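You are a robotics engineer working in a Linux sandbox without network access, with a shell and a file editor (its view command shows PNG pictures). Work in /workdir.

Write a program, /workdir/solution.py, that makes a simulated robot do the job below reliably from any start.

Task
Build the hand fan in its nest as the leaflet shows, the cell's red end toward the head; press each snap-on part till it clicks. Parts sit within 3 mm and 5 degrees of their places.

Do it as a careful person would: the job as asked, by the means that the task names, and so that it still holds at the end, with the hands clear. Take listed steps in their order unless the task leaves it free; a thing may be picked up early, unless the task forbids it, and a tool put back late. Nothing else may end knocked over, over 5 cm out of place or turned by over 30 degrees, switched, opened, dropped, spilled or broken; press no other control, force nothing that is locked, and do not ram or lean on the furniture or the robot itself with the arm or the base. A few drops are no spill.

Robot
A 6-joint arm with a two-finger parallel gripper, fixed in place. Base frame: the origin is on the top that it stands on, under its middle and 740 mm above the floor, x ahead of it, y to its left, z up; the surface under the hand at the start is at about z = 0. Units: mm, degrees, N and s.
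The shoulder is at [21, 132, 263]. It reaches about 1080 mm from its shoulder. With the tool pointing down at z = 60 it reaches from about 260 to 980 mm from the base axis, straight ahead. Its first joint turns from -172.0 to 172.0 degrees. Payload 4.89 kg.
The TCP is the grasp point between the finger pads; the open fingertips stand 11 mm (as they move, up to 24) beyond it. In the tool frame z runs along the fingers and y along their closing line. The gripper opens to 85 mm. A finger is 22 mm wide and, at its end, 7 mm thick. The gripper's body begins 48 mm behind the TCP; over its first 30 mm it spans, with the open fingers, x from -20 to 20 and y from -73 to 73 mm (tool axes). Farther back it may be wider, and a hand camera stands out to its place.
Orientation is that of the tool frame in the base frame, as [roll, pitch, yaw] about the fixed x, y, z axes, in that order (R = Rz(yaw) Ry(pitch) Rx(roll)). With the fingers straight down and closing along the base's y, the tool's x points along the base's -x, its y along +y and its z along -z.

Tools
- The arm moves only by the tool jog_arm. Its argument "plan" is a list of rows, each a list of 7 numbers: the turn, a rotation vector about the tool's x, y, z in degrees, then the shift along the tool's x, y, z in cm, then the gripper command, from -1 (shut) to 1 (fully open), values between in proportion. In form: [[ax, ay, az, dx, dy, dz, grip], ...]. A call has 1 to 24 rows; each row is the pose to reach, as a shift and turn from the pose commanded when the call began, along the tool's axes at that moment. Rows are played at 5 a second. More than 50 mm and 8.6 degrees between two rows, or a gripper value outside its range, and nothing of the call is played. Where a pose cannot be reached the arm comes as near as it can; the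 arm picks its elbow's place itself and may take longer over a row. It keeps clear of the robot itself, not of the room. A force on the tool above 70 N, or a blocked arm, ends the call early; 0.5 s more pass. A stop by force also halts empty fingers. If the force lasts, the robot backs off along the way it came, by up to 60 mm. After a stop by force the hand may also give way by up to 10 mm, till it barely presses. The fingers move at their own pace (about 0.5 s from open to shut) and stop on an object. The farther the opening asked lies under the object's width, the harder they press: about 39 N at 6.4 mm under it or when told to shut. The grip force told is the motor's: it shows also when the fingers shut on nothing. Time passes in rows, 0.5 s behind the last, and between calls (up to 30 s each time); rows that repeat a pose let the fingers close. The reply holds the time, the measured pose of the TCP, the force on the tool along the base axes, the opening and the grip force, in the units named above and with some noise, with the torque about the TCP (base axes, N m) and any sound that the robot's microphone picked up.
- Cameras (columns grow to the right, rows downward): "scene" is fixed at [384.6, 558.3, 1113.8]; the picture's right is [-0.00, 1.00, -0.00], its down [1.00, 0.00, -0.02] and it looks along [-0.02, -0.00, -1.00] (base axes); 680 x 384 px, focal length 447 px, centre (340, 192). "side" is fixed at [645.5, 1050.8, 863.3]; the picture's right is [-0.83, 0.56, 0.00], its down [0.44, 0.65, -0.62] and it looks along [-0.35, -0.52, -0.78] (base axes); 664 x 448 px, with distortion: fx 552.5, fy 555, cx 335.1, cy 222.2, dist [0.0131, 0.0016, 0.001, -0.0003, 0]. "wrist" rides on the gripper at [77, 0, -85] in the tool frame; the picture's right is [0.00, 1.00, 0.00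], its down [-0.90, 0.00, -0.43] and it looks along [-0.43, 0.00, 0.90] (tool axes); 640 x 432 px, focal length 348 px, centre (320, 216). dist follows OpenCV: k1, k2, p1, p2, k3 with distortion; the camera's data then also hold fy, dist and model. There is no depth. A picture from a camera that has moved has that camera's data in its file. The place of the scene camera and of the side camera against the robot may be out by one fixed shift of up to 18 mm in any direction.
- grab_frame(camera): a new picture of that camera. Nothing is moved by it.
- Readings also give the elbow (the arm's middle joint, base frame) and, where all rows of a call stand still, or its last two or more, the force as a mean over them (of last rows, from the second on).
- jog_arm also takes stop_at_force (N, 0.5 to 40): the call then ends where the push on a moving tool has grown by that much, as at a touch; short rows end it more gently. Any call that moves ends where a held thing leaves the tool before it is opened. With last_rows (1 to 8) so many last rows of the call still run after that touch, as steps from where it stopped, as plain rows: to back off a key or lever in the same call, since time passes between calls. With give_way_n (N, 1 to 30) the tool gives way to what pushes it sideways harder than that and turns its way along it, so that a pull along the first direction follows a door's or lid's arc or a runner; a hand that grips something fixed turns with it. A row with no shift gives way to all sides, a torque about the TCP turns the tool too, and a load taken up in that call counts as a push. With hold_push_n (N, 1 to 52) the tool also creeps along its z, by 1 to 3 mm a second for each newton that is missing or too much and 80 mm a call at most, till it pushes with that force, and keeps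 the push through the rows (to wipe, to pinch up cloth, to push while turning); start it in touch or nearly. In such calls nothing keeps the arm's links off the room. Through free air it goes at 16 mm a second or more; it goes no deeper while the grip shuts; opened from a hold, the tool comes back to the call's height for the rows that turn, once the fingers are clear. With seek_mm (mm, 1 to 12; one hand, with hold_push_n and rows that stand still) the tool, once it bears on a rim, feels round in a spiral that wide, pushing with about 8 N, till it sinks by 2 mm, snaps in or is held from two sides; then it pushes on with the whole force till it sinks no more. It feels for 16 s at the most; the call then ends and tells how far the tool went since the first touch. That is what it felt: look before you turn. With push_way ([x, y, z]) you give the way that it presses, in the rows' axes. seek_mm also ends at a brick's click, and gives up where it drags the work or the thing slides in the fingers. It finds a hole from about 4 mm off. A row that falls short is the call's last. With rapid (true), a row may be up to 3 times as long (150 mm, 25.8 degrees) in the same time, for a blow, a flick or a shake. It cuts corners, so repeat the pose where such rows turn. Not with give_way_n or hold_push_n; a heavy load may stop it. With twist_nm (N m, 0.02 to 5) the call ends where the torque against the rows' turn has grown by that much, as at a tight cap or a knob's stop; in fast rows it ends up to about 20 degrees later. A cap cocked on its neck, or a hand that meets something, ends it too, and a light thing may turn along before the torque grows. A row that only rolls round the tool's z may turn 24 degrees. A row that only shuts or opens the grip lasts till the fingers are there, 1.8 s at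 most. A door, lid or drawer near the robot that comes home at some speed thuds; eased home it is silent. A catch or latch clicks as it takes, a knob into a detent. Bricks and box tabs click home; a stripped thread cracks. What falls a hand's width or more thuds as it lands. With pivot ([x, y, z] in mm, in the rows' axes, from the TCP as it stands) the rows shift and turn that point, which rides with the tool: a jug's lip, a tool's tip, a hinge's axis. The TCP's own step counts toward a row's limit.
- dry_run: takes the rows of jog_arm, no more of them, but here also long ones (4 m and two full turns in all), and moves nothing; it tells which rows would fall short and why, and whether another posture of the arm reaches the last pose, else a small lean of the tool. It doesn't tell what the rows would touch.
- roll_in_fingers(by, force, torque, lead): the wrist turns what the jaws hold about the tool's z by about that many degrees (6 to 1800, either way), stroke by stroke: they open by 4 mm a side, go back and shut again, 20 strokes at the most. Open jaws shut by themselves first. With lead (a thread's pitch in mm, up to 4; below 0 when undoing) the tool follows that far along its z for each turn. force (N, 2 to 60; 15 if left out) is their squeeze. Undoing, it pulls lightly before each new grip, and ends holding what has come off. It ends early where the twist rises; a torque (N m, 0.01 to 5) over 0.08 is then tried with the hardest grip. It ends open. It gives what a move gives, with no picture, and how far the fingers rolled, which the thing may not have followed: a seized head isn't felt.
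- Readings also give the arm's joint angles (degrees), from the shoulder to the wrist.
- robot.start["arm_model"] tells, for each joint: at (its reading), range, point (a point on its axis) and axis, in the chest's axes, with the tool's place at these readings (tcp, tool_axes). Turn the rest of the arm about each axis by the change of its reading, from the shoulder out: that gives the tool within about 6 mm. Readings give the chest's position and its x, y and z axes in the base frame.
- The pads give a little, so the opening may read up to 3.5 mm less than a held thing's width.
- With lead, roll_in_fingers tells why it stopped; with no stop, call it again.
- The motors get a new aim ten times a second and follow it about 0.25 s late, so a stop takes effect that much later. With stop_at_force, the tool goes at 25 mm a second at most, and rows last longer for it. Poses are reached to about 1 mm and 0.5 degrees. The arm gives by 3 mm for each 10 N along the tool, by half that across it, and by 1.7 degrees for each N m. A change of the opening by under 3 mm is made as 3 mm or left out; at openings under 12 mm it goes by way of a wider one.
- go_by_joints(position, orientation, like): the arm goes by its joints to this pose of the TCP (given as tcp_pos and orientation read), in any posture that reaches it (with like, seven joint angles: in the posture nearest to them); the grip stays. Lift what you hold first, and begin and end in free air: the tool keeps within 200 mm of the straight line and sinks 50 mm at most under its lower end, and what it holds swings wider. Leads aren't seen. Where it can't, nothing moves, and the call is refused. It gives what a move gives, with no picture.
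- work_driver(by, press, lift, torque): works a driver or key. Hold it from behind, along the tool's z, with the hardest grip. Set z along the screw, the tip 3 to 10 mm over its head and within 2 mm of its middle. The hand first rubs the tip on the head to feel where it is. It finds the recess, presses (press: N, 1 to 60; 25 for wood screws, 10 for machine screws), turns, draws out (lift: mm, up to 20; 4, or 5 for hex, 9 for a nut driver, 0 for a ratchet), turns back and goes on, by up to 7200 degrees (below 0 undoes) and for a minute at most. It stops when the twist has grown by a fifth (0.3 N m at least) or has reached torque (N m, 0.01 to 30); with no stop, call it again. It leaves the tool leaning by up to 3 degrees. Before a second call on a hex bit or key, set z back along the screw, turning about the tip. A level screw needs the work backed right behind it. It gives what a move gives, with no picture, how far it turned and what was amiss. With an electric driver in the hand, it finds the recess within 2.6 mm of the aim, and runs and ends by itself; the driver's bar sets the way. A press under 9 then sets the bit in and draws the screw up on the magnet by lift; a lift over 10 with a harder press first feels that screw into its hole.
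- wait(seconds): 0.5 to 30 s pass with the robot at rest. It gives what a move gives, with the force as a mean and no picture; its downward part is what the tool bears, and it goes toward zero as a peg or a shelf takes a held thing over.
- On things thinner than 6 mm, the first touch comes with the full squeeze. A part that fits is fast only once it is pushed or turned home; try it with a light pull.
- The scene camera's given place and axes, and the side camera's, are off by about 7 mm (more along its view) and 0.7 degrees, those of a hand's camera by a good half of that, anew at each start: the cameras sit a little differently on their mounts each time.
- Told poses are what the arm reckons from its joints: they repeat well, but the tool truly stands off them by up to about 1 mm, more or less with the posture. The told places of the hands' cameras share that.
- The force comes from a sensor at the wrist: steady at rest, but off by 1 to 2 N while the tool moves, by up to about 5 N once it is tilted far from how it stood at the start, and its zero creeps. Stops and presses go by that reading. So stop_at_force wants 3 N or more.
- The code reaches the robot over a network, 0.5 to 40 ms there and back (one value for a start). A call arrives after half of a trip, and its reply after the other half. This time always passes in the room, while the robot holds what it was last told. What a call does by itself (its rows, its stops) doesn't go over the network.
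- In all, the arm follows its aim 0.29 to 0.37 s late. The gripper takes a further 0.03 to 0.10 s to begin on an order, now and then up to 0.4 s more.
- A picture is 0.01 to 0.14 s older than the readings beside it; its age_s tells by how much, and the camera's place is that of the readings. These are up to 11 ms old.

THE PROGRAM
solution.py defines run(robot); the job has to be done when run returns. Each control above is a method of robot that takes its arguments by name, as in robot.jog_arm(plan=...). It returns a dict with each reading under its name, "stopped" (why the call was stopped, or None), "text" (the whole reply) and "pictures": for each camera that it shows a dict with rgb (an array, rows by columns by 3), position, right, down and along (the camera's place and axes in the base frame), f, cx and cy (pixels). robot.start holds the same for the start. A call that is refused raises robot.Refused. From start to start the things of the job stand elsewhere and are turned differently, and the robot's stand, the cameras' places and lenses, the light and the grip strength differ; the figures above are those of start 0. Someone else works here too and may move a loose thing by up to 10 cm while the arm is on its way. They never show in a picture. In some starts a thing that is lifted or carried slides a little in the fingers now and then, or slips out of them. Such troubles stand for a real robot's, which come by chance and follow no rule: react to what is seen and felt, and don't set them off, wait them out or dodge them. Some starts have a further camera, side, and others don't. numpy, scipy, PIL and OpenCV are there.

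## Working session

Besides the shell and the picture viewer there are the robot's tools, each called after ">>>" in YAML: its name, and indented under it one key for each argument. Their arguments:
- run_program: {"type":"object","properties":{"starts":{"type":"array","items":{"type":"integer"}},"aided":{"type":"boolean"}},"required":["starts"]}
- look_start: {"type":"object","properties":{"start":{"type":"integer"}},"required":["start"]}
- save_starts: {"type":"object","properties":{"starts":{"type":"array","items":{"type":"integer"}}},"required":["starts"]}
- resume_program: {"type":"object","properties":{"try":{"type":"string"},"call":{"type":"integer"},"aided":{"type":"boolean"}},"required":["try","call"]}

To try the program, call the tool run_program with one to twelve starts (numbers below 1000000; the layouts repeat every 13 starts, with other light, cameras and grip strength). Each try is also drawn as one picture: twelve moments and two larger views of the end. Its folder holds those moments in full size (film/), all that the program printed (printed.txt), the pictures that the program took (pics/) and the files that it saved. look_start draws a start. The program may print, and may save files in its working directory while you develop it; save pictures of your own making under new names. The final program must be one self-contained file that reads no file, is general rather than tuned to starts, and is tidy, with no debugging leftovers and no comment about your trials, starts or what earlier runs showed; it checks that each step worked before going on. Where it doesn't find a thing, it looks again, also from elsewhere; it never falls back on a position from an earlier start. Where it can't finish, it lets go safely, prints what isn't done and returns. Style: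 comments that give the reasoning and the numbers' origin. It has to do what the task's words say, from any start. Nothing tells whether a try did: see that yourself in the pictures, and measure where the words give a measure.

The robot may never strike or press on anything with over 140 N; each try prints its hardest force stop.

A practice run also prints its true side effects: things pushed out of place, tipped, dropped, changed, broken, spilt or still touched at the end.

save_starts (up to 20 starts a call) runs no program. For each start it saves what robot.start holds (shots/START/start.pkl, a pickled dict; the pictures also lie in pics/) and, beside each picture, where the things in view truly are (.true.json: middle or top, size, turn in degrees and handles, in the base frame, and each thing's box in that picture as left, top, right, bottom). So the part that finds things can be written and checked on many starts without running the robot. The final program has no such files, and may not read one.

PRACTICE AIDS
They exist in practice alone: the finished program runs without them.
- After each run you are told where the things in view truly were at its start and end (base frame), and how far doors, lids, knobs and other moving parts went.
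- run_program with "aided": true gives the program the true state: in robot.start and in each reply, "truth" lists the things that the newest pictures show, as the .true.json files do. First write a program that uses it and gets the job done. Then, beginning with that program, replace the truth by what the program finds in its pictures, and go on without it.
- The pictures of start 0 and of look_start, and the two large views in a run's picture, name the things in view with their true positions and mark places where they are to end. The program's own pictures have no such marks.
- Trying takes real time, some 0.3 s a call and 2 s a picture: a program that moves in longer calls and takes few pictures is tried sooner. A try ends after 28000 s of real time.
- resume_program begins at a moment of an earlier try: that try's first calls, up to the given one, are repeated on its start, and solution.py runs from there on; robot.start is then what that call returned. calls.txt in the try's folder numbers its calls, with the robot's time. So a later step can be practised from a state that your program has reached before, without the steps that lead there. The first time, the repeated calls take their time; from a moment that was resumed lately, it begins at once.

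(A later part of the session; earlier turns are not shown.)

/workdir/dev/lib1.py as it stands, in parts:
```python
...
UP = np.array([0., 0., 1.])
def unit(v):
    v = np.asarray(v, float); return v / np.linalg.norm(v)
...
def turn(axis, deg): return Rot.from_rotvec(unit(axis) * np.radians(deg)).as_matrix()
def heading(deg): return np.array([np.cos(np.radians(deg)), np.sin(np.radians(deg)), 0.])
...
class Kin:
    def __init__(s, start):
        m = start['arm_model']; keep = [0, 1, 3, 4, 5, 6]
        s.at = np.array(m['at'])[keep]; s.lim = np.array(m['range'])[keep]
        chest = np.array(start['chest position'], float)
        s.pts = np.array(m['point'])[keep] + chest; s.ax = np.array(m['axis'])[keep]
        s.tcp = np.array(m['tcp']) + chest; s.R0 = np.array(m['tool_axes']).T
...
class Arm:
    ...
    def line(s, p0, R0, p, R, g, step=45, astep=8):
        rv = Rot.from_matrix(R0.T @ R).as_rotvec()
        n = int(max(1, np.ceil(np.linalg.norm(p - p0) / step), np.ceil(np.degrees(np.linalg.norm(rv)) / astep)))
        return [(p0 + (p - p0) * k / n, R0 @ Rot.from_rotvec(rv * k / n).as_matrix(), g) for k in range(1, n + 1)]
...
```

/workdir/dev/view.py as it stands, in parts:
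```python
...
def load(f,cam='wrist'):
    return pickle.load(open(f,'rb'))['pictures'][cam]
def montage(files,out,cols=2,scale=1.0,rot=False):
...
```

View /workdir/dev/m1.png

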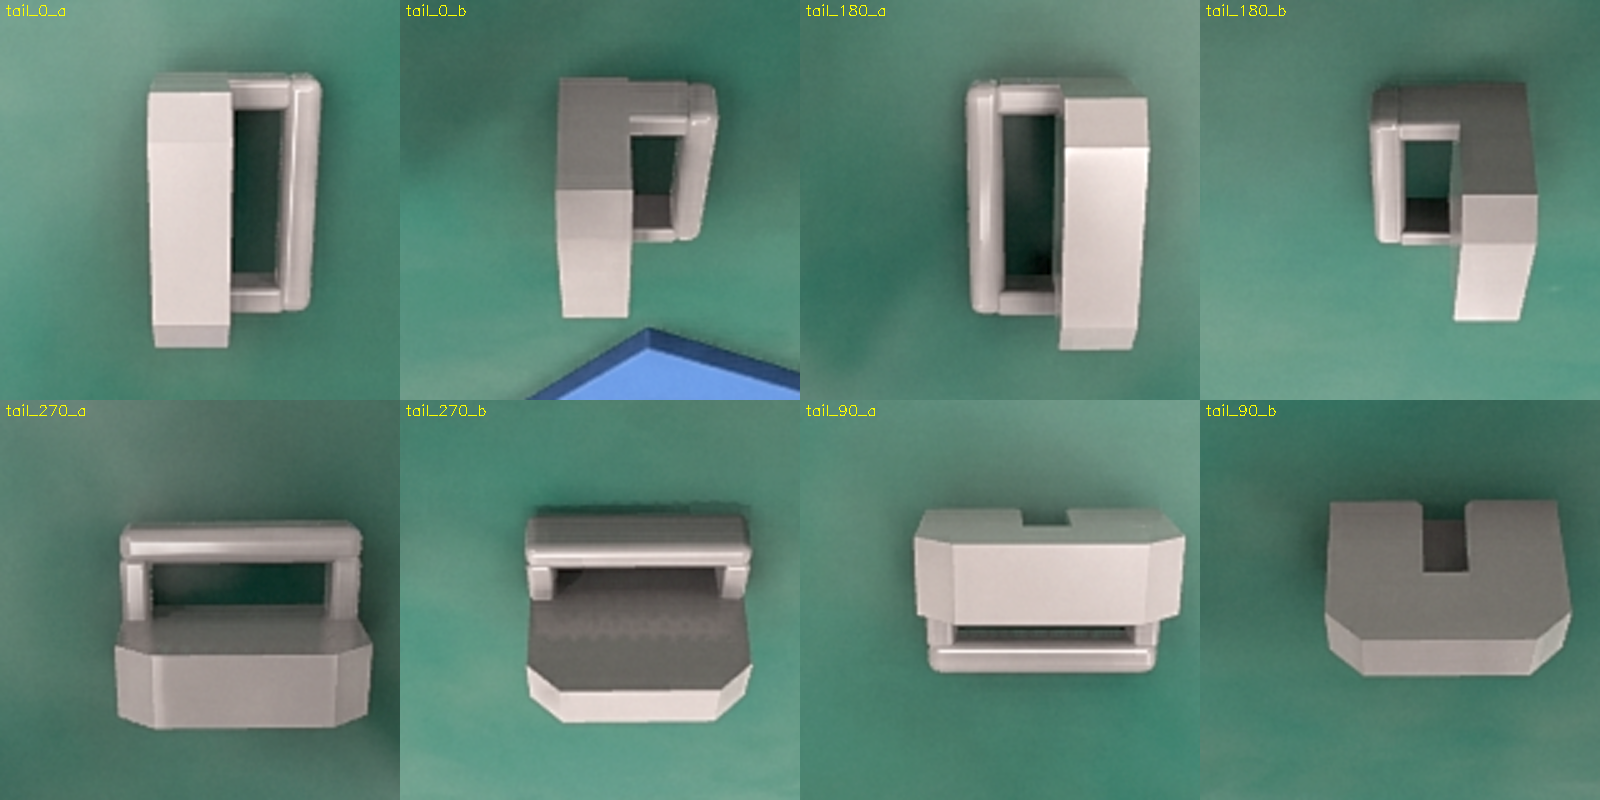

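View /workdir/dev/m2.png

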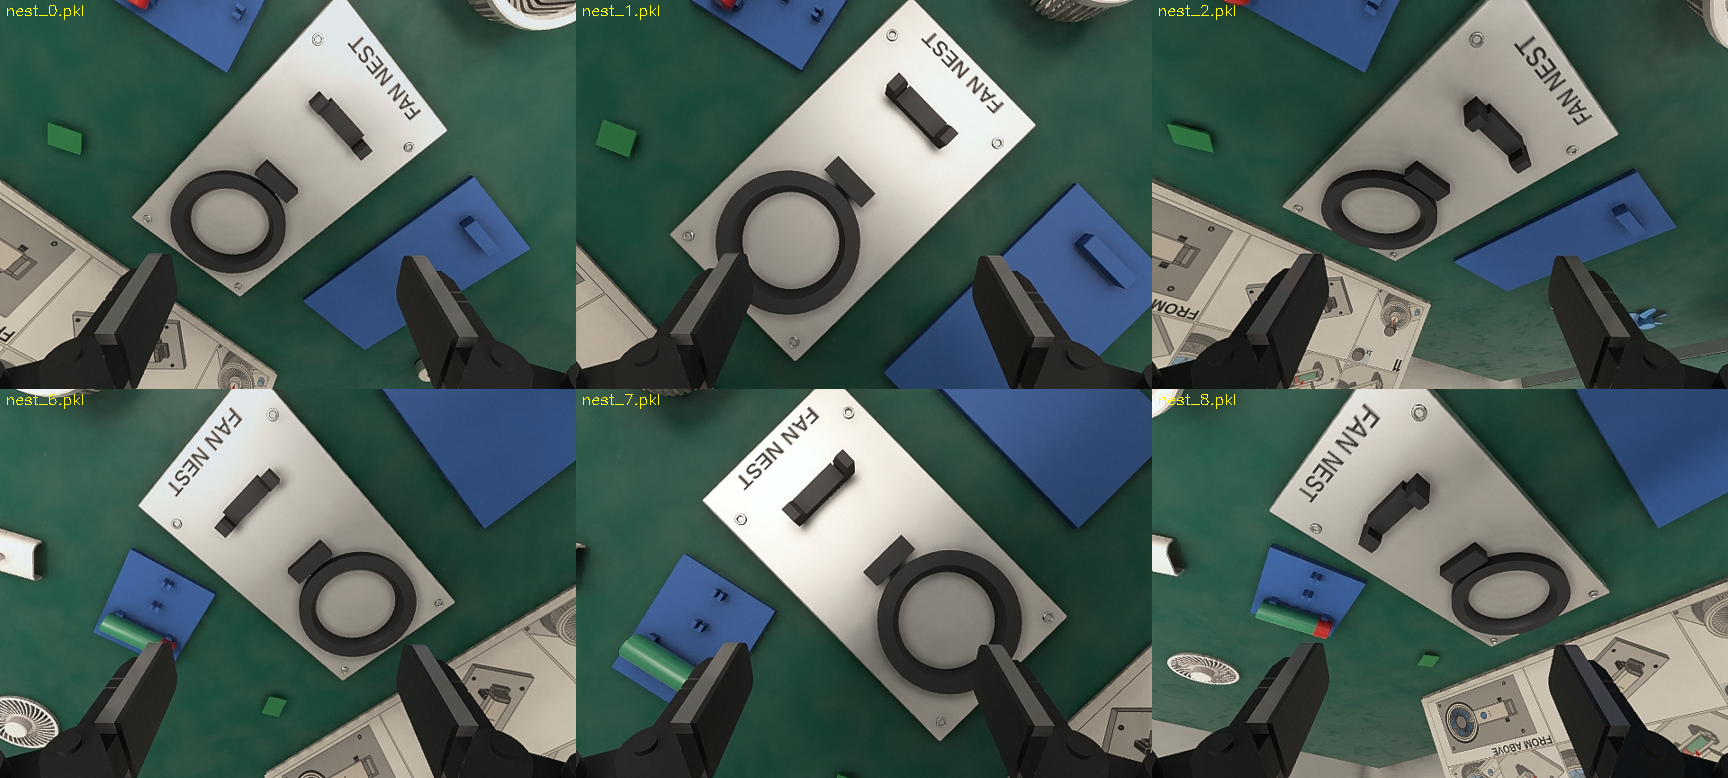

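```bash
cd /workdir
cat > dev/fit0.py <<'EOF'
import numpy as np, cv2, pickle
from scipy.spatial.transform import Rotation as Rot
from scipy.optimize import least_squares
from scipy.ndimage import map_coordinates
from lib1 import *
class V:
    def __init__(s, f):
        r = pickle.load(open(f, 'rb')); c = r['pictures']['wrist']; s.r = r; s.name = f.split('/')[-1][:-4]
        s.rgb = c['rgb'].astype(np.float32); s.p0 = np.array(c['position'], float)
        s.R0 = Rot.from_matrix(np.array([c['right'], c['down'], c['along']]).T).as_matrix()
        s.f, s.c = c['f'], np.array([c['cx'], c['cy']]) - .5
        s.set(np.zeros(6))
    def set(s, m):
        s.p = s.p0 + s.R0 @ m[:3]; s.R = s.R0 @ Rot.from_rotvec(np.radians(m[3:6])).as_matrix()
        s.fs = 1 + (m[6] if len(m) > 6 else 0); s.k1 = m[7] if len(m) > 7 else 0
    def proj(s, P):
        d = (np.atleast_2d(P) - s.p) @ s.R; x = d[:, :2] / d[:, 2:]
        return s.c + s.f * s.fs * x * (1 + s.k1 * (x * x).sum(1, keepdims=True))
    def ray(s, u):
        x = (np.array(u, float) - s.c) / s.f / s.fs
        return s.R @ unit([*x, 1])
    def onz(s, u, z):
        d = s.ray(u); return s.p + d * (z - s.p[2]) / d[2]
def tri(obs):
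    A = np.zeros((3, 3)); b = np.zeros(3)
    for v, u in obs:
        d = v.ray(u); M = np.eye(3) - np.outer(d, d); A += M; b += M @ v.p
    return np.linalg.solve(A, b)
def rectify(v, o, R, xr, yr, s):
    """picture of the plane z=0 of frame (o,R); x right, y up"""
    X, Y = np.meshgrid(np.arange(xr[0], xr[1], 1 / s), np.arange(yr[1], yr[0], -1 / s))
    P = o + X.reshape(-1, 1) * R[:, 0] + Y.reshape(-1, 1) * R[:, 1]
    u = v.proj(P).reshape(*X.shape, 2).astype(np.float32)
    return cv2.remap(v.rgb, u[..., 0], u[..., 1], cv2.INTER_CUBIC).clip(0, 255).astype(np.uint8)
def grid(im, xr, yr, s, step=10):
    im = np.ascontiguousarray(im)
    for x in range(int(np.ceil(xr[0] / step)) * step, int(xr[1]) + 1, step):
        u = int(round((x - xr[0]) * s)); cv2.line(im, (u, 0), (u, 8), (255, 255, 0)); cv2.putText(im, str(x), (u - 8, 20), 0, 0.35, (255, 255, 0))
        for y in range(int(np.ceil(yr[0] / step)) * step, int(yr[1]) + 1, step):
            cv2.circle(im, (u, int(round((yr[1] - y) * s))), 1, (255, 0, 0), -1)
    for y in range(int(np.ceil(yr[0] / step)) * step, int(yr[1]) + 1, step):
        u = int(round((yr[1] - y) * s)); cv2.putText(im, str(y), (2, u + 4), 0, 0.35, (255, 255, 0))
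    return im
def save(f, im): cv2.imwrite(f, np.ascontiguousarray(im[:, :, ::-1]))
def seg(a, b, n=12, trim=0.08):
    a, b = np.array(a, float), np.array(b, float); t = np.linspace(trim, 1 - trim, n)[:, None]
    return a + (b - a) * t, np.tile(unit(b - a), (n, 1))
def circ(c, r, n=48, a0=0, a1=360):
    t = np.radians(a0 + (a1 - a0) * (np.arange(n) + .5) / n); e = np.stack([np.cos(t), np.sin(t), 0 * t], 1)
    return np.array(c) + r * e, np.stack([-np.sin(t), np.cos(t), 0 * t], 1)
def find_edges(v, P, T, pol, reach, thr=6):
    """pol +1: brighter on the left of the tangent (seen from above = inside of a ccw outline); 0 any colour edge"""
    u = v.proj(P); t = v.proj(P + 0.1 * T) - u; t /= np.linalg.norm(t, axis=1, keepdims=True) + 1e-9
    n = np.stack([-t[:, 1], t[:, 0]], 1)   # outward for ccw
    k = np.arange(-reach - 1.5, reach + 1.51, 0.5)
    S = u[:, None, None] + k[None, :, None, None] * n[:, None, None] + np.array([-1.2, 0, 1.2])[None, None, :, None] * t[:, None, None]
    S = S.astype(np.float32).reshape(len(u), -1, 2)
    I = cv2.remap(v.rgb, S[..., 0], S[..., 1], cv2.INTER_LINEAR, borderMode=cv2.BORDER_REPLICATE).reshape(len(u), len(k), 3, 3).mean(2)
    G = I[:, :-4] + I[:, 1:-3] * .7 - I[:, 4:] - .7 * I[:, 3:-1]; kk = k[2:-2]
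    sc = np.where(pol[:, None] == 0, np.linalg.norm(G, axis=2) / 1.73, G.mean(2) * pol[:, None]) / 1.7
    w = sc * (1 - 0.5 * (kk / (reach + .5)) ** 2); w[:, 0] = w[:, -1] = -1e9
    pk = np.zeros_like(w, bool); pk[:, 1:-1] = (sc[:, 1:-1] >= sc[:, :-2]) & (sc[:, 1:-1] >= sc[:, 2:]); w = np.where(pk, w, -1e9)
    j = w.argmax(1).clip(1, len(kk) - 2); i = np.arange(len(u)); a, b, c = sc[i, j - 1], sc[i, j], sc[i, j + 1]
    off = kk[j] + 0.5 * (0.5 * (a - c) / np.minimum(a - 2 * b + c, -1e-6)).clip(-1, 1)
    H, W = v.rgb.shape[:2]
    ok = (w[i, j] > thr) & (u[:, 0] > 4) & (u[:, 0] < W - 5) & (u[:, 1] > 4) & (u[:, 1] < H - 5)
    ok &= ~((u[:, 1] > 262) & (np.abs(u[:, 0] - 320) > 105))
    return u + off[:, None] * n, n, ok
def pose(x): return np.array(x[:3]), turn(UP, x[3]) @ Rot.from_rotvec(np.radians([x[4], x[5], 0])).as_matrix()
def fit(views, model, par, free, reaches=(8, 4, 2, 1.5), verbose=True, thr=6):
    """par: dict; keys x y z yaw rx ry, m0..m7 (mount), bloom and shape; model(par, eye)-> list of (P,T,pol,visible)"""
    par = dict(par)
    def world(par, v):
        v.set(np.array([par.get(f'm{i}', 0.) for i in range(8)]))
        o, R = pose([par.get(k, 0.) for k in ('x', 'y', 'z', 'yaw', 'rx', 'ry')])
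        E = model(par, (v.p - o) @ R)
        P = np.vstack([e[0] for e in E]) @ R.T + o; T = np.vstack([e[1] for e in E]) @ R.T
        pol = np.concatenate([np.full(len(e[0]), e[2]) for e in E]); vis = np.concatenate([np.broadcast_to(e[3] if len(e) > 3 else True, len(e[0])) for e in E])
        return P, T, pol, vis, np.concatenate([np.full(len(e[0]), i) for i, e in enumerate(E)])
    for reach in reaches:
        M = []
        for v in views:
            P, T, pol, vis, ids = world(par, v); q, n, ok = find_edges(v, P, T, pol, reach, thr); M.append((q, n, ok & vis, pol, ids, vis))
        def res(x):
            p = {**par, **dict(zip(free, x))}
            return np.concatenate([(((v.proj(world(p, v)[0]) - q) * n).sum(1) + p.get('bloom', 0) * pol)[ok] for v, (q, n, ok, pol, _, _) in zip(views, M)])
        s = least_squares(res, [par.get(k, 0.) for k in free], loss='cauchy', f_scale=max(0.3, reach / 6), x_scale='jac', max_nfev=25, diff_step=None)
        par.update(zip(free, s.x))
    r = res(s.x)
    if verbose:
        J = s.jac; sd = np.sqrt(np.abs(np.diag(np.linalg.pinv(J.T @ J)))) * 0.4
        print(' '.join(f'{k}={par[k]:.3f}({e:.2f})' for k, e in zip(free, sd)), '| n', len(r), 'mad', np.median(np.abs(r)).round(3))
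    for v, m in zip(views, M): v.P = world(par, v)[0]; v.M = m
    return par
def overlay(views, out, half=None, scale=2, cols=3, gamma=1.0):
    ims = []
    for v in views:
        u = v.proj(v.P); q, n, ok, pol, ids, vis = v.M
        if half:
            c = np.round((u[vis].max(0) + u[vis].min(0)) / 2); o = c - half
            im = cv2.getRectSubPix(v.rgb, (2 * half, 2 * half), tuple(map(float, c - .5)))
        else: o = np.zeros(2); im = v.rgb
        im = cv2.resize((255 * (im / 255) ** gamma).astype(np.uint8), None, fx=scale, fy=scale, interpolation=cv2.INTER_CUBIC)
        for a, good, vv, qq, nn in zip(u, ok, vis, q, n):
            if not vv: continue
            col = (255, 0, 255) if good and abs((a - qq) @ nn) < 0.8 else (255, 160, 0)
            cv2.circle(im, tuple(np.round(((a - o + .5) * scale - .5) * 8).astype(int)), 9, col, -1, cv2.LINE_AA, 3)
        cv2.putText(im, v.name, (5, 15), 0, 0.5, (255, 255, 0)); ims.append(im)
    while len(ims) % cols: ims.append(np.zeros_like(ims[0]))
    save(out, np.vstack([np.hstack(ims[i:i + cols]) for i in range(0, len(ims), cols)]))
EOF
cd dev && python3 - <<'EOF'
from fit0 import *
vs=[V(f'../runs/006_start12/nest_{i}.pkl') for i in range(21)]
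ims=[grid(rectify(vs[i],np.array([570,-215,10.]),turn(UP,45),(-130,130),(-80,80),3.5),(-130,130),(-80,80),3.5) for i in (1,7)]
save('m1.png',np.hstack(ims))
EOF
```

```text
(no output)
```

View /workdir/dev/m1.png

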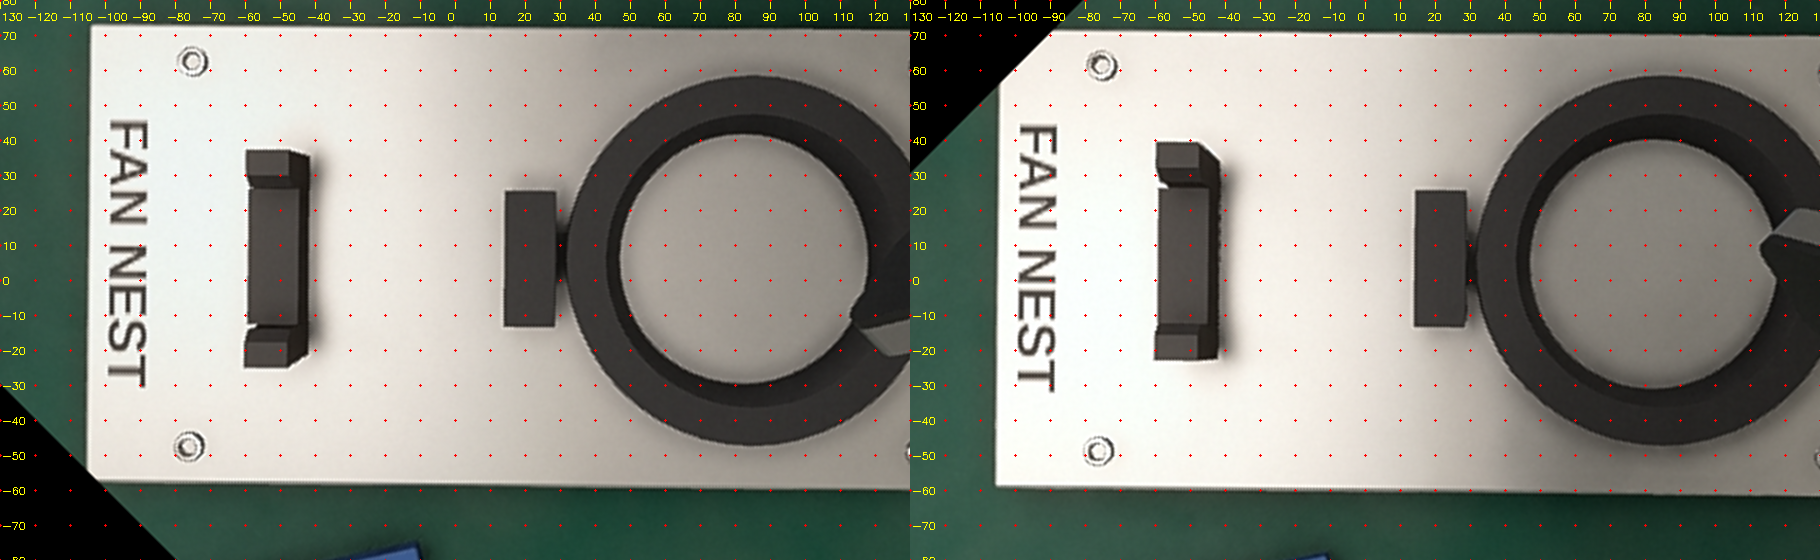

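```bash
cd /workdir/dev && cat >> fit0.py <<'EOF'
def facing(P, T, eye):
    N = np.stack([T[:, 1], -T[:, 0]], 1); d = eye - P
    return (N * d[:, :2]).sum(1) / np.linalg.norm(d, axis=1)
def outline(pts, z, step=4, trim=0.1):
    E = []
    for a, b in zip(pts, pts[1:] + pts[:1]):
        n = step if isinstance(step, int) and step < 0 else None
        E.append(seg([*a, z], [*b, z], 10, trim))
    return np.vstack([e[0] for e in E]), np.vstack([e[1] for e in E])
def rect(x0, x1, y0, y1): return [(x0, y0), (x1, y0), (x1, y1), (x0, y1)]
def nest_model(p, eye):
    E = []
    c = rect(p['x0'], p['x1'], -p['w'], p['w'])
    for a, b in zip(c, c[1:] + c[:1]):
        P, T = seg([*a, p['h']], [*b, p['h']], 30, 0.04); E.append((P, T, 1, facing(P, T, eye) < 0.0))
    P, T = circ([0, 0, p['hr']], p['ro'], 60); far = P[:, 0] > -p['ro'] * 0.8
    E.append((P, T, -1, (facing(P, T, eye) < -0.03) & far & ((eye[0] > -60) | (P[:, 0] < 25)) & (np.linalg.norm(eye[:2]) < 0.9 * eye[2])))
    P, T = circ([0, 0, p['h']], p['ro'], 60); E.append((P, T, -1, (facing(P, T, eye) > 0.03) & far))
    P, T = circ([0, 0, p['hi']], p['ri'], 60); E.append((P, T, 1, facing(P, T, eye) < 0.0))
    P, T = circ([0, 0, p['hr']], p['rt'], 60); E.append((P, T, 1, facing(P, T, eye) > 0.55))
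    c = rect(p['b0'], p['b1'], -p['bw'], p['bw'])
    for i, (a, b) in enumerate(zip(c, c[1:] + c[:1])):
        if i == 1: continue
        P, T = seg([*a, p['hb']], [*b, p['hb']], 8, 0.15); E.append((P, T, -1, facing(P, T, eye) < -0.02))
        P, T = seg([*a, p['h']], [*b, p['h']], 8, 0.15); E.append((P, T, -1, facing(P, T, eye) > 0.02))
    return E
EOF
python3 - <<'EOF'
from fit0 import *
vs=[V(f'../runs/006_start12/nest_{i}.pkl') for i in range(21)]
o=np.array([570,-215,0.])+turn(UP,45)@[82.5,5.5,0]
p=dict(x=o[0],y=o[1],z=0,yaw=44.8,x0=-187,x1=58,w=65,h=10,hr=22,ro=49.5,ri=35,hi=10,rt=38,b0=-68,b1=-54,bw=18,hb=22)
sh='x0 x1 w h hr ro ri hi rt b0 b1 bw hb'.split()
M=[f'm{i}' for i in range(6)]
p=fit(vs,nest_model,p,['x','y','yaw']+sh+M,reaches=(10,6,3))
p=fit(vs,nest_model,p,['x','y','yaw','rx','ry','bloom']+sh+M,reaches=(3,2,1.5))
overlay([vs[i] for i in (0,1,2,6,7,8)],'m1.png',scale=1)
q=fit(vs,nest_model,p,['x','y','yaw','rx','ry','bloom','m6','m7']+sh+M,reaches=(2,1.5))
pickle.dump(p,open('cal12.pkl','wb'))
print('per-view');
for v in vs: fit([v],nest_model,p,['x','y','z','yaw'],reaches=(2,1.5))
EOF
```

```text
x=622.963(0.09) y=-154.046(0.09) yaw=44.421(0.04) x0=-185.553(0.28) x1=60.108(0.10) w=65.048(0.10) h=12.156(0.05) hr=22.211(0.08) ro=50.153(0.08) ri=35.245(0.06) hi=12.849(0.06) rt=39.753(0.12) b0=-67.154(0.00) b1=68878728.985(0.00) bw=687.265(0.00) hb=22.947(0.00) m0=0.151(0.08) m1=-1.390(0.08) m2=-0.529(0.37) m3=0.003(0.01) m4=0.012(0.02) m5=-0.212(0.03) | n 3239 mad 0.216
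x=622.608(0.10) y=-153.993(0.11) yaw=44.830(0.04) rx=0.105(0.03) ry=-0.202(0.02) bloom=0.097(0.10) x0=-185.183(0.33) x1=59.738(0.12) w=64.722(0.14) h=12.274(0.07) hr=22.243(0.09) ro=50.047(0.09) ri=35.090(0.10) hi=12.688(0.07) rt=39.489(0.15) b0=3255015084821955.000(0.00) b1=-4761940907220902.000(0.00) bw=93973049788289469382656.000(0.00) hb=2441496189232620.500(0.00) m0=-0.065(0.08) m1=-1.476(0.11) m2=0.156(0.41) m3=0.003(0.02) m4=0.085(0.02) m5=-0.371(0.04) | n 3269 mad 0.156
x=622.516(0.11) y=-154.096(0.12) yaw=44.833(0.04) rx=0.106(0.03) ry=-0.194(0.02) bloom=0.076(0.10) m6=0.003(0.00) m7=0.003(0.00) x0=-184.876(0.37) x1=59.602(0.14) w=64.646(0.15) h=12.186(0.09) hr=22.180(0.10) ro=49.952(0.10) ri=35.051(0.10) hi=12.615(0.08) rt=39.419(0.15) b0=-4650068583087609.000(0.00) b1=-4521898920992124.000(0.00) bw=93973045110944489799680.000(0.00) hb=-624678555162840.375(0.00) m0=-0.059(0.08) m1=-1.424(0.12) m2=-0.155(0.43) m3=0.030(0.02) m4=0.083(0.02) m5=-0.370(0.04) | n 3215 mad 0.152
per-view
x=622.554(0.05) y=-153.766(0.05) z=-0.116(0.08) yaw=44.814(0.04) | n 137 mad 0.055
x=622.568(0.04) y=-154.118(0.04) z=-0.084(0.08) yaw=44.861(0.04) | n 151 mad 0.074
x=622.879(0.11) y=-153.906(0.33) z=-0.062(0.23) yaw=44.685(0.06) | n 108 mad 0.061
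x=622.528(0.05) y=-154.041(0.05) z=0.137(0.08) yaw=44.835(0.03) | n 179 mad 0.086
x=622.682(0.03) y=-153.919(0.03) z=0.108(0.06) yaw=44.826(0.04) | n 201 mad 0.08
x=622.290(0.13) y=-154.601(0.13) z=0.746(0.11) yaw=44.860(0.04) | n 137 mad 0.075
x=622.531(0.05) y=-153.861(0.04) z=-0.066(0.08) yaw=44.857(0.04) | n 163 mad 0.082
x=622.479(0.05) y=-153.987(0.04) z=0.008(0.09) yaw=44.754(0.06) | n 143 mad 0.089
x=622.753(0.31) y=-153.994(0.11) z=-0.173(0.22) yaw=44.901(0.06) | n 107 mad 0.051
x=622.698(0.05) y=-153.936(0.04) z=-0.126(0.07) yaw=44.836(0.04) | n 153 mad 0.042
x=622.526(0.03) y=-154.297(0.04) z=0.110(0.06) yaw=44.853(0.03) | n 171 mad 0.058
x=622.620(0.06) y=-154.222(0.05) z=-0.021(0.05) yaw=44.883(0.05) | n 161 mad 0.051
x=622.706(0.04) y=-154.018(0.04) z=-0.115(0.08) yaw=44.862(0.04) | n 178 mad 0.086
x=622.737(0.04) y=-154.004(0.05) z=-0.015(0.07) yaw=44.823(0.03) | n 152 mad 0.081
x=622.406(0.05) y=-153.954(0.08) z=-0.259(0.08) yaw=44.917(0.05) | n 149 mad 0.093
x=622.610(0.05) y=-154.025(0.05) z=-0.238(0.11) yaw=44.828(0.04) | n 162 mad 0.097
x=622.777(0.04) y=-153.903(0.04) z=0.369(0.09) yaw=44.828(0.04) | n 132 mad 0.088
x=622.438(0.08) y=-154.094(0.08) z=-0.332(0.11) yaw=44.852(0.04) | n 150 mad 0.11
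x=622.570(0.04) y=-154.030(0.04) z=0.313(0.08) yaw=44.802(0.04) | n 190 mad 0.07
x=622.566(0.04) y=-153.932(0.04) z=0.018(0.07) yaw=44.856(0.03) | n 158 mad 0.077
x=622.857(0.09) y=-154.518(0.07) z=0.179(0.09) yaw=44.759(0.06) | n 159 mad 0.118
```

View /workdir/dev/m1.png

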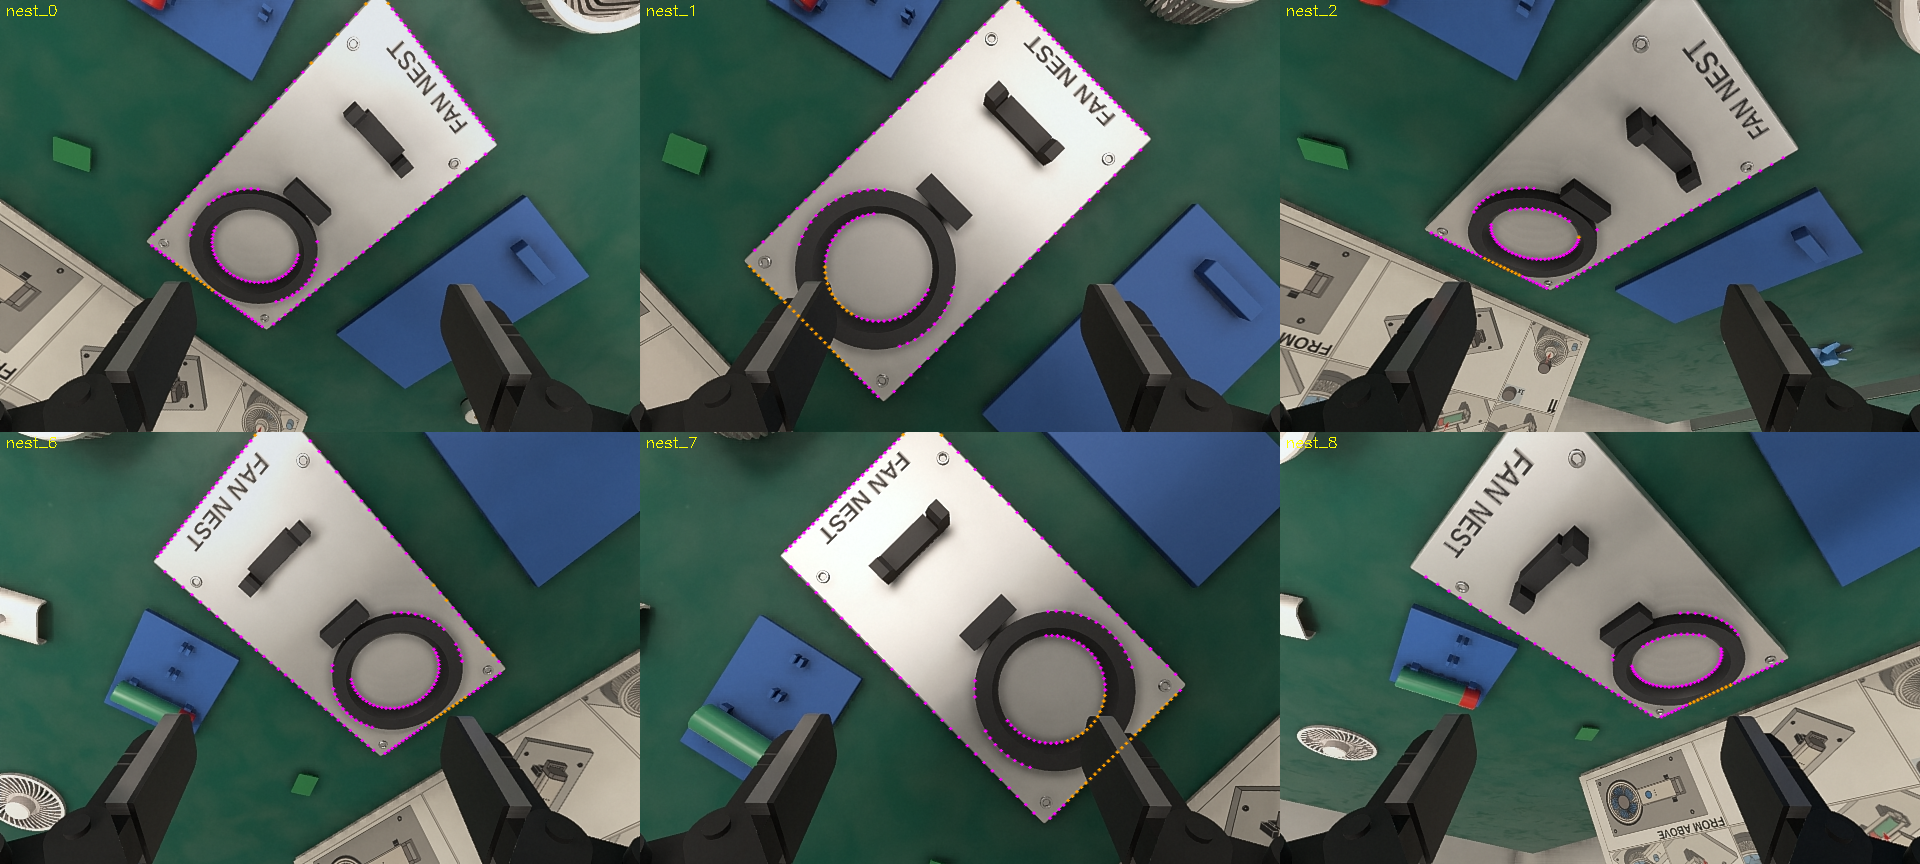

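```bash
cd /workdir/dev && python3 - <<'EOF'
s=open('fit0.py').read()
s=s.replace("""            return np.concatenate([(((v.proj""","""            return np.concatenate([(x - x0) * 0.05] + [(((v.proj""").replace("        def res(x):","        x0 = np.array([par.get(k, 0.) for k in free], float)\n        def res(x):").replace("x_scale='jac', ","")
s+='''
def mount(p): return {k: v for k, v in p.items() if k[0] == 'm' and k[1:].isdigit()}
def load(pat, cal):
    import glob
    vs = [V(f) for f in sorted(glob.glob(pat))]
    for v in vs: v.set(np.array([cal.get(f'm{i}', 0.) for i in range(6)]))
    return vs
'''
open('fit0.py','w').write(s)
EOF
python3 - <<'EOF'
from fit0 import *
cal=pickle.load(open('cal12.pkl','rb'))
vs=[V(f'../runs/006_start12/nest_{i}.pkl') for i in range(21)]
p={**cal,**dict(b0=-65,b1=-52,bw=18,hb=22)}
p=fit(vs,nest_model,p,['b0','bw','hb'],reaches=(4,2,1.5))
def shell_model(p,eye):
    E=[]
    P,T=circ([0,0,p['zr']],p['ro'],72); E.append((P,T,1,(facing(P,T,eye)<0.0)&(P[:,0]>-38)))
    for a,b in (([p['xt'],-p['w']],[-55,-p['w']]),([-55,p['w']],[p['xt'],p['w']]),([p['xt'],p['w']],[p['xt'],6]),([p['xt'],-6],[p['xt'],-p['w']])):
        P,T=seg([*a,p['zh']],[*b,p['zh']],16,0.05); E.append((P,T,1,True))
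    return E
vs=load('../runs/005_start12/shell*.pkl',cal)
c=np.array([378,-368,0])+heading(16)*47.5
p=dict(x=c[0],y=c[1],z=0,yaw=16,rx=0,ry=-5,zr=42,ro=44.5,xt=-135,w=18,zh=22,**mount(cal))
vv=[v for v in vs if v.name.endswith('a')]
p=fit(vv,shell_model,p,'x y z yaw rx ry xt zh'.split(),reaches=(14,8,4))
p=fit(vs,shell_model,p,'x y z yaw rx ry xt zh w ro'.split(),reaches=(3,2,1.5))
pickle.dump(p,open('shell12.pkl','wb'))
o,R=pose([p[k] for k in 'x y z yaw rx ry'.split()])
N={v.name:v for v in vs}
ims=[]
for n in ('shellh_180_a','shellh_90_a','shellh_270_a'):
    im=rectify(N[n],o+R[:,2]*p['zh'],R,(-145,-30),(-22,22),12); im=(255*(im/255)**1.6).astype(np.uint8)
    ims.append(grid(im,(-145,-30),(-22,22),12,5))
save('m1.png',np.vstack(ims))
EOF
```

```text
b0=-66.985(0.04) bw=18.365(0.03) hb=23.049(0.09) | n 3749 mad 0.16
x=425.812(0.05) y=-352.796(0.04) z=4.131(0.04) yaw=15.842(0.02) rx=0.636(0.14) ry=-5.065(0.10) xt=-135.695(0.05) zh=23.590(0.22) | n 523 mad 0.483
x=425.803(0.04) y=-352.914(0.02) z=2.558(0.04) yaw=15.867(0.02) rx=0.268(0.04) ry=-5.027(0.05) xt=-135.443(0.04) zh=25.130(0.11) w=18.170(0.02) ro=45.583(0.03) | n 1017 mad 0.314
```

View /workdir/dev/m1.png

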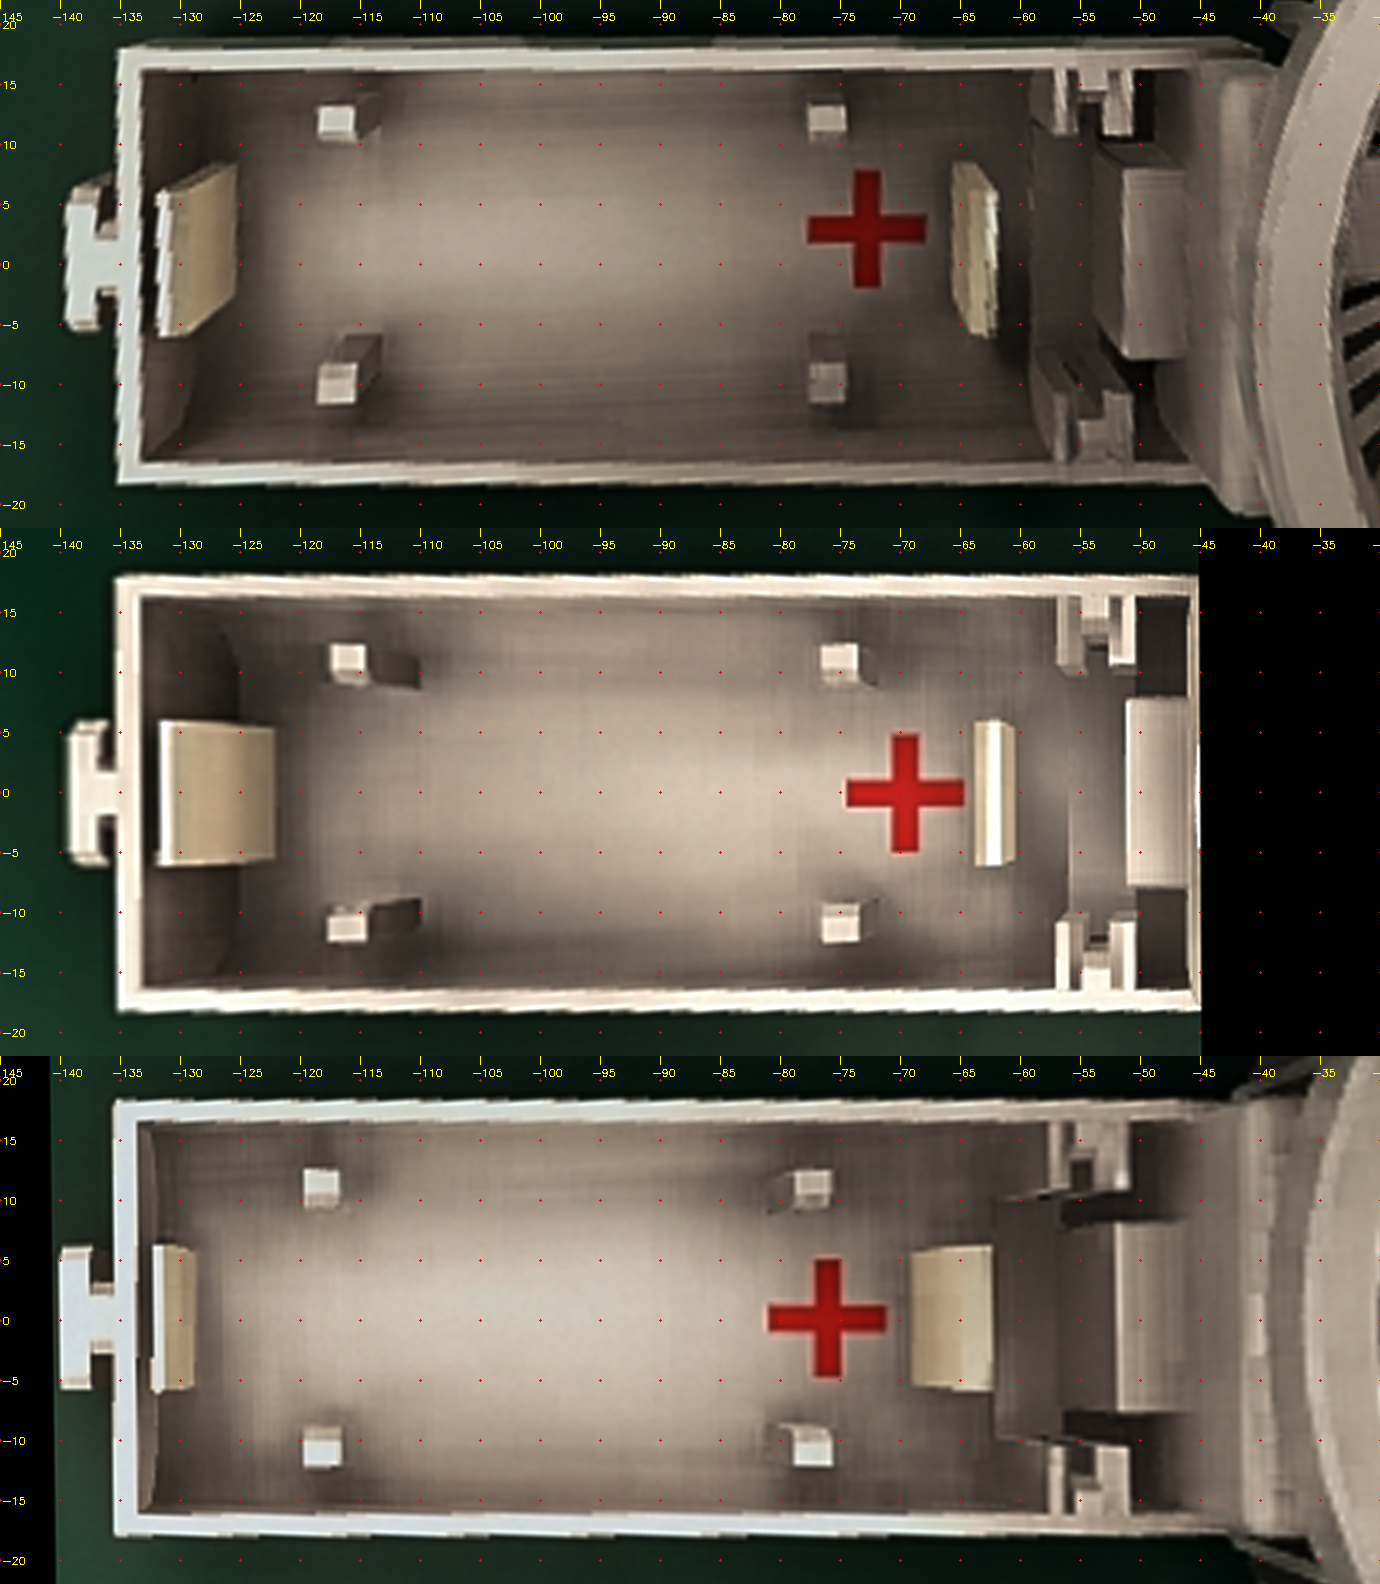

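```bash
cd /workdir/dev && python3 - <<'EOF'
from fit0 import *
cal=pickle.load(open('cal12.pkl','rb')); p=pickle.load(open('shell12.pkl','rb'))
vs=load('../runs/005_start12/shell*.pkl',cal); N={v.name:v for v in vs}
def shell_model(p,eye):
    E=[]
    P,T=circ([0,0,42],p['ro'],72); E.append((P,T,1,(facing(P,T,eye)>0.0)&(P[:,0]>-38)))
    P,T=circ([0,0,42],p['ri'],72); E.append((P,T,-1,True))
    for a,b in (([p['xt'],-p['w']],[-55,-p['w']]),([-55,p['w']],[p['xt'],p['w']]),([p['xt'],p['w']],[p['xt'],6]),([p['xt'],-6],[p['xt'],-p['w']])):
        P,T=seg([*a,p['zh']],[*b,p['zh']],16,0.05); E.append((P,T,1,True))
    return E
o,R=pose([p[k] for k in 'x y z yaw rx ry'.split()])
ims=[]
for n,z in (('shellt_270_a',40),('shellt_0_a',40),('shellt_90_b',40),('shellt_0_b',40)):
    im=rectify(N[n],o+R[:,2]*z,R,(-55,55),(-55,55),7); im=(255*(im/255)**1.6).astype(np.uint8)
    ims.append(grid(im,(-55,55),(-55,55),7,5))
save('m1.png',np.vstack([np.hstack(ims[:2]),np.hstack(ims[2:])]))
EOF
```

```text
(no output)
```

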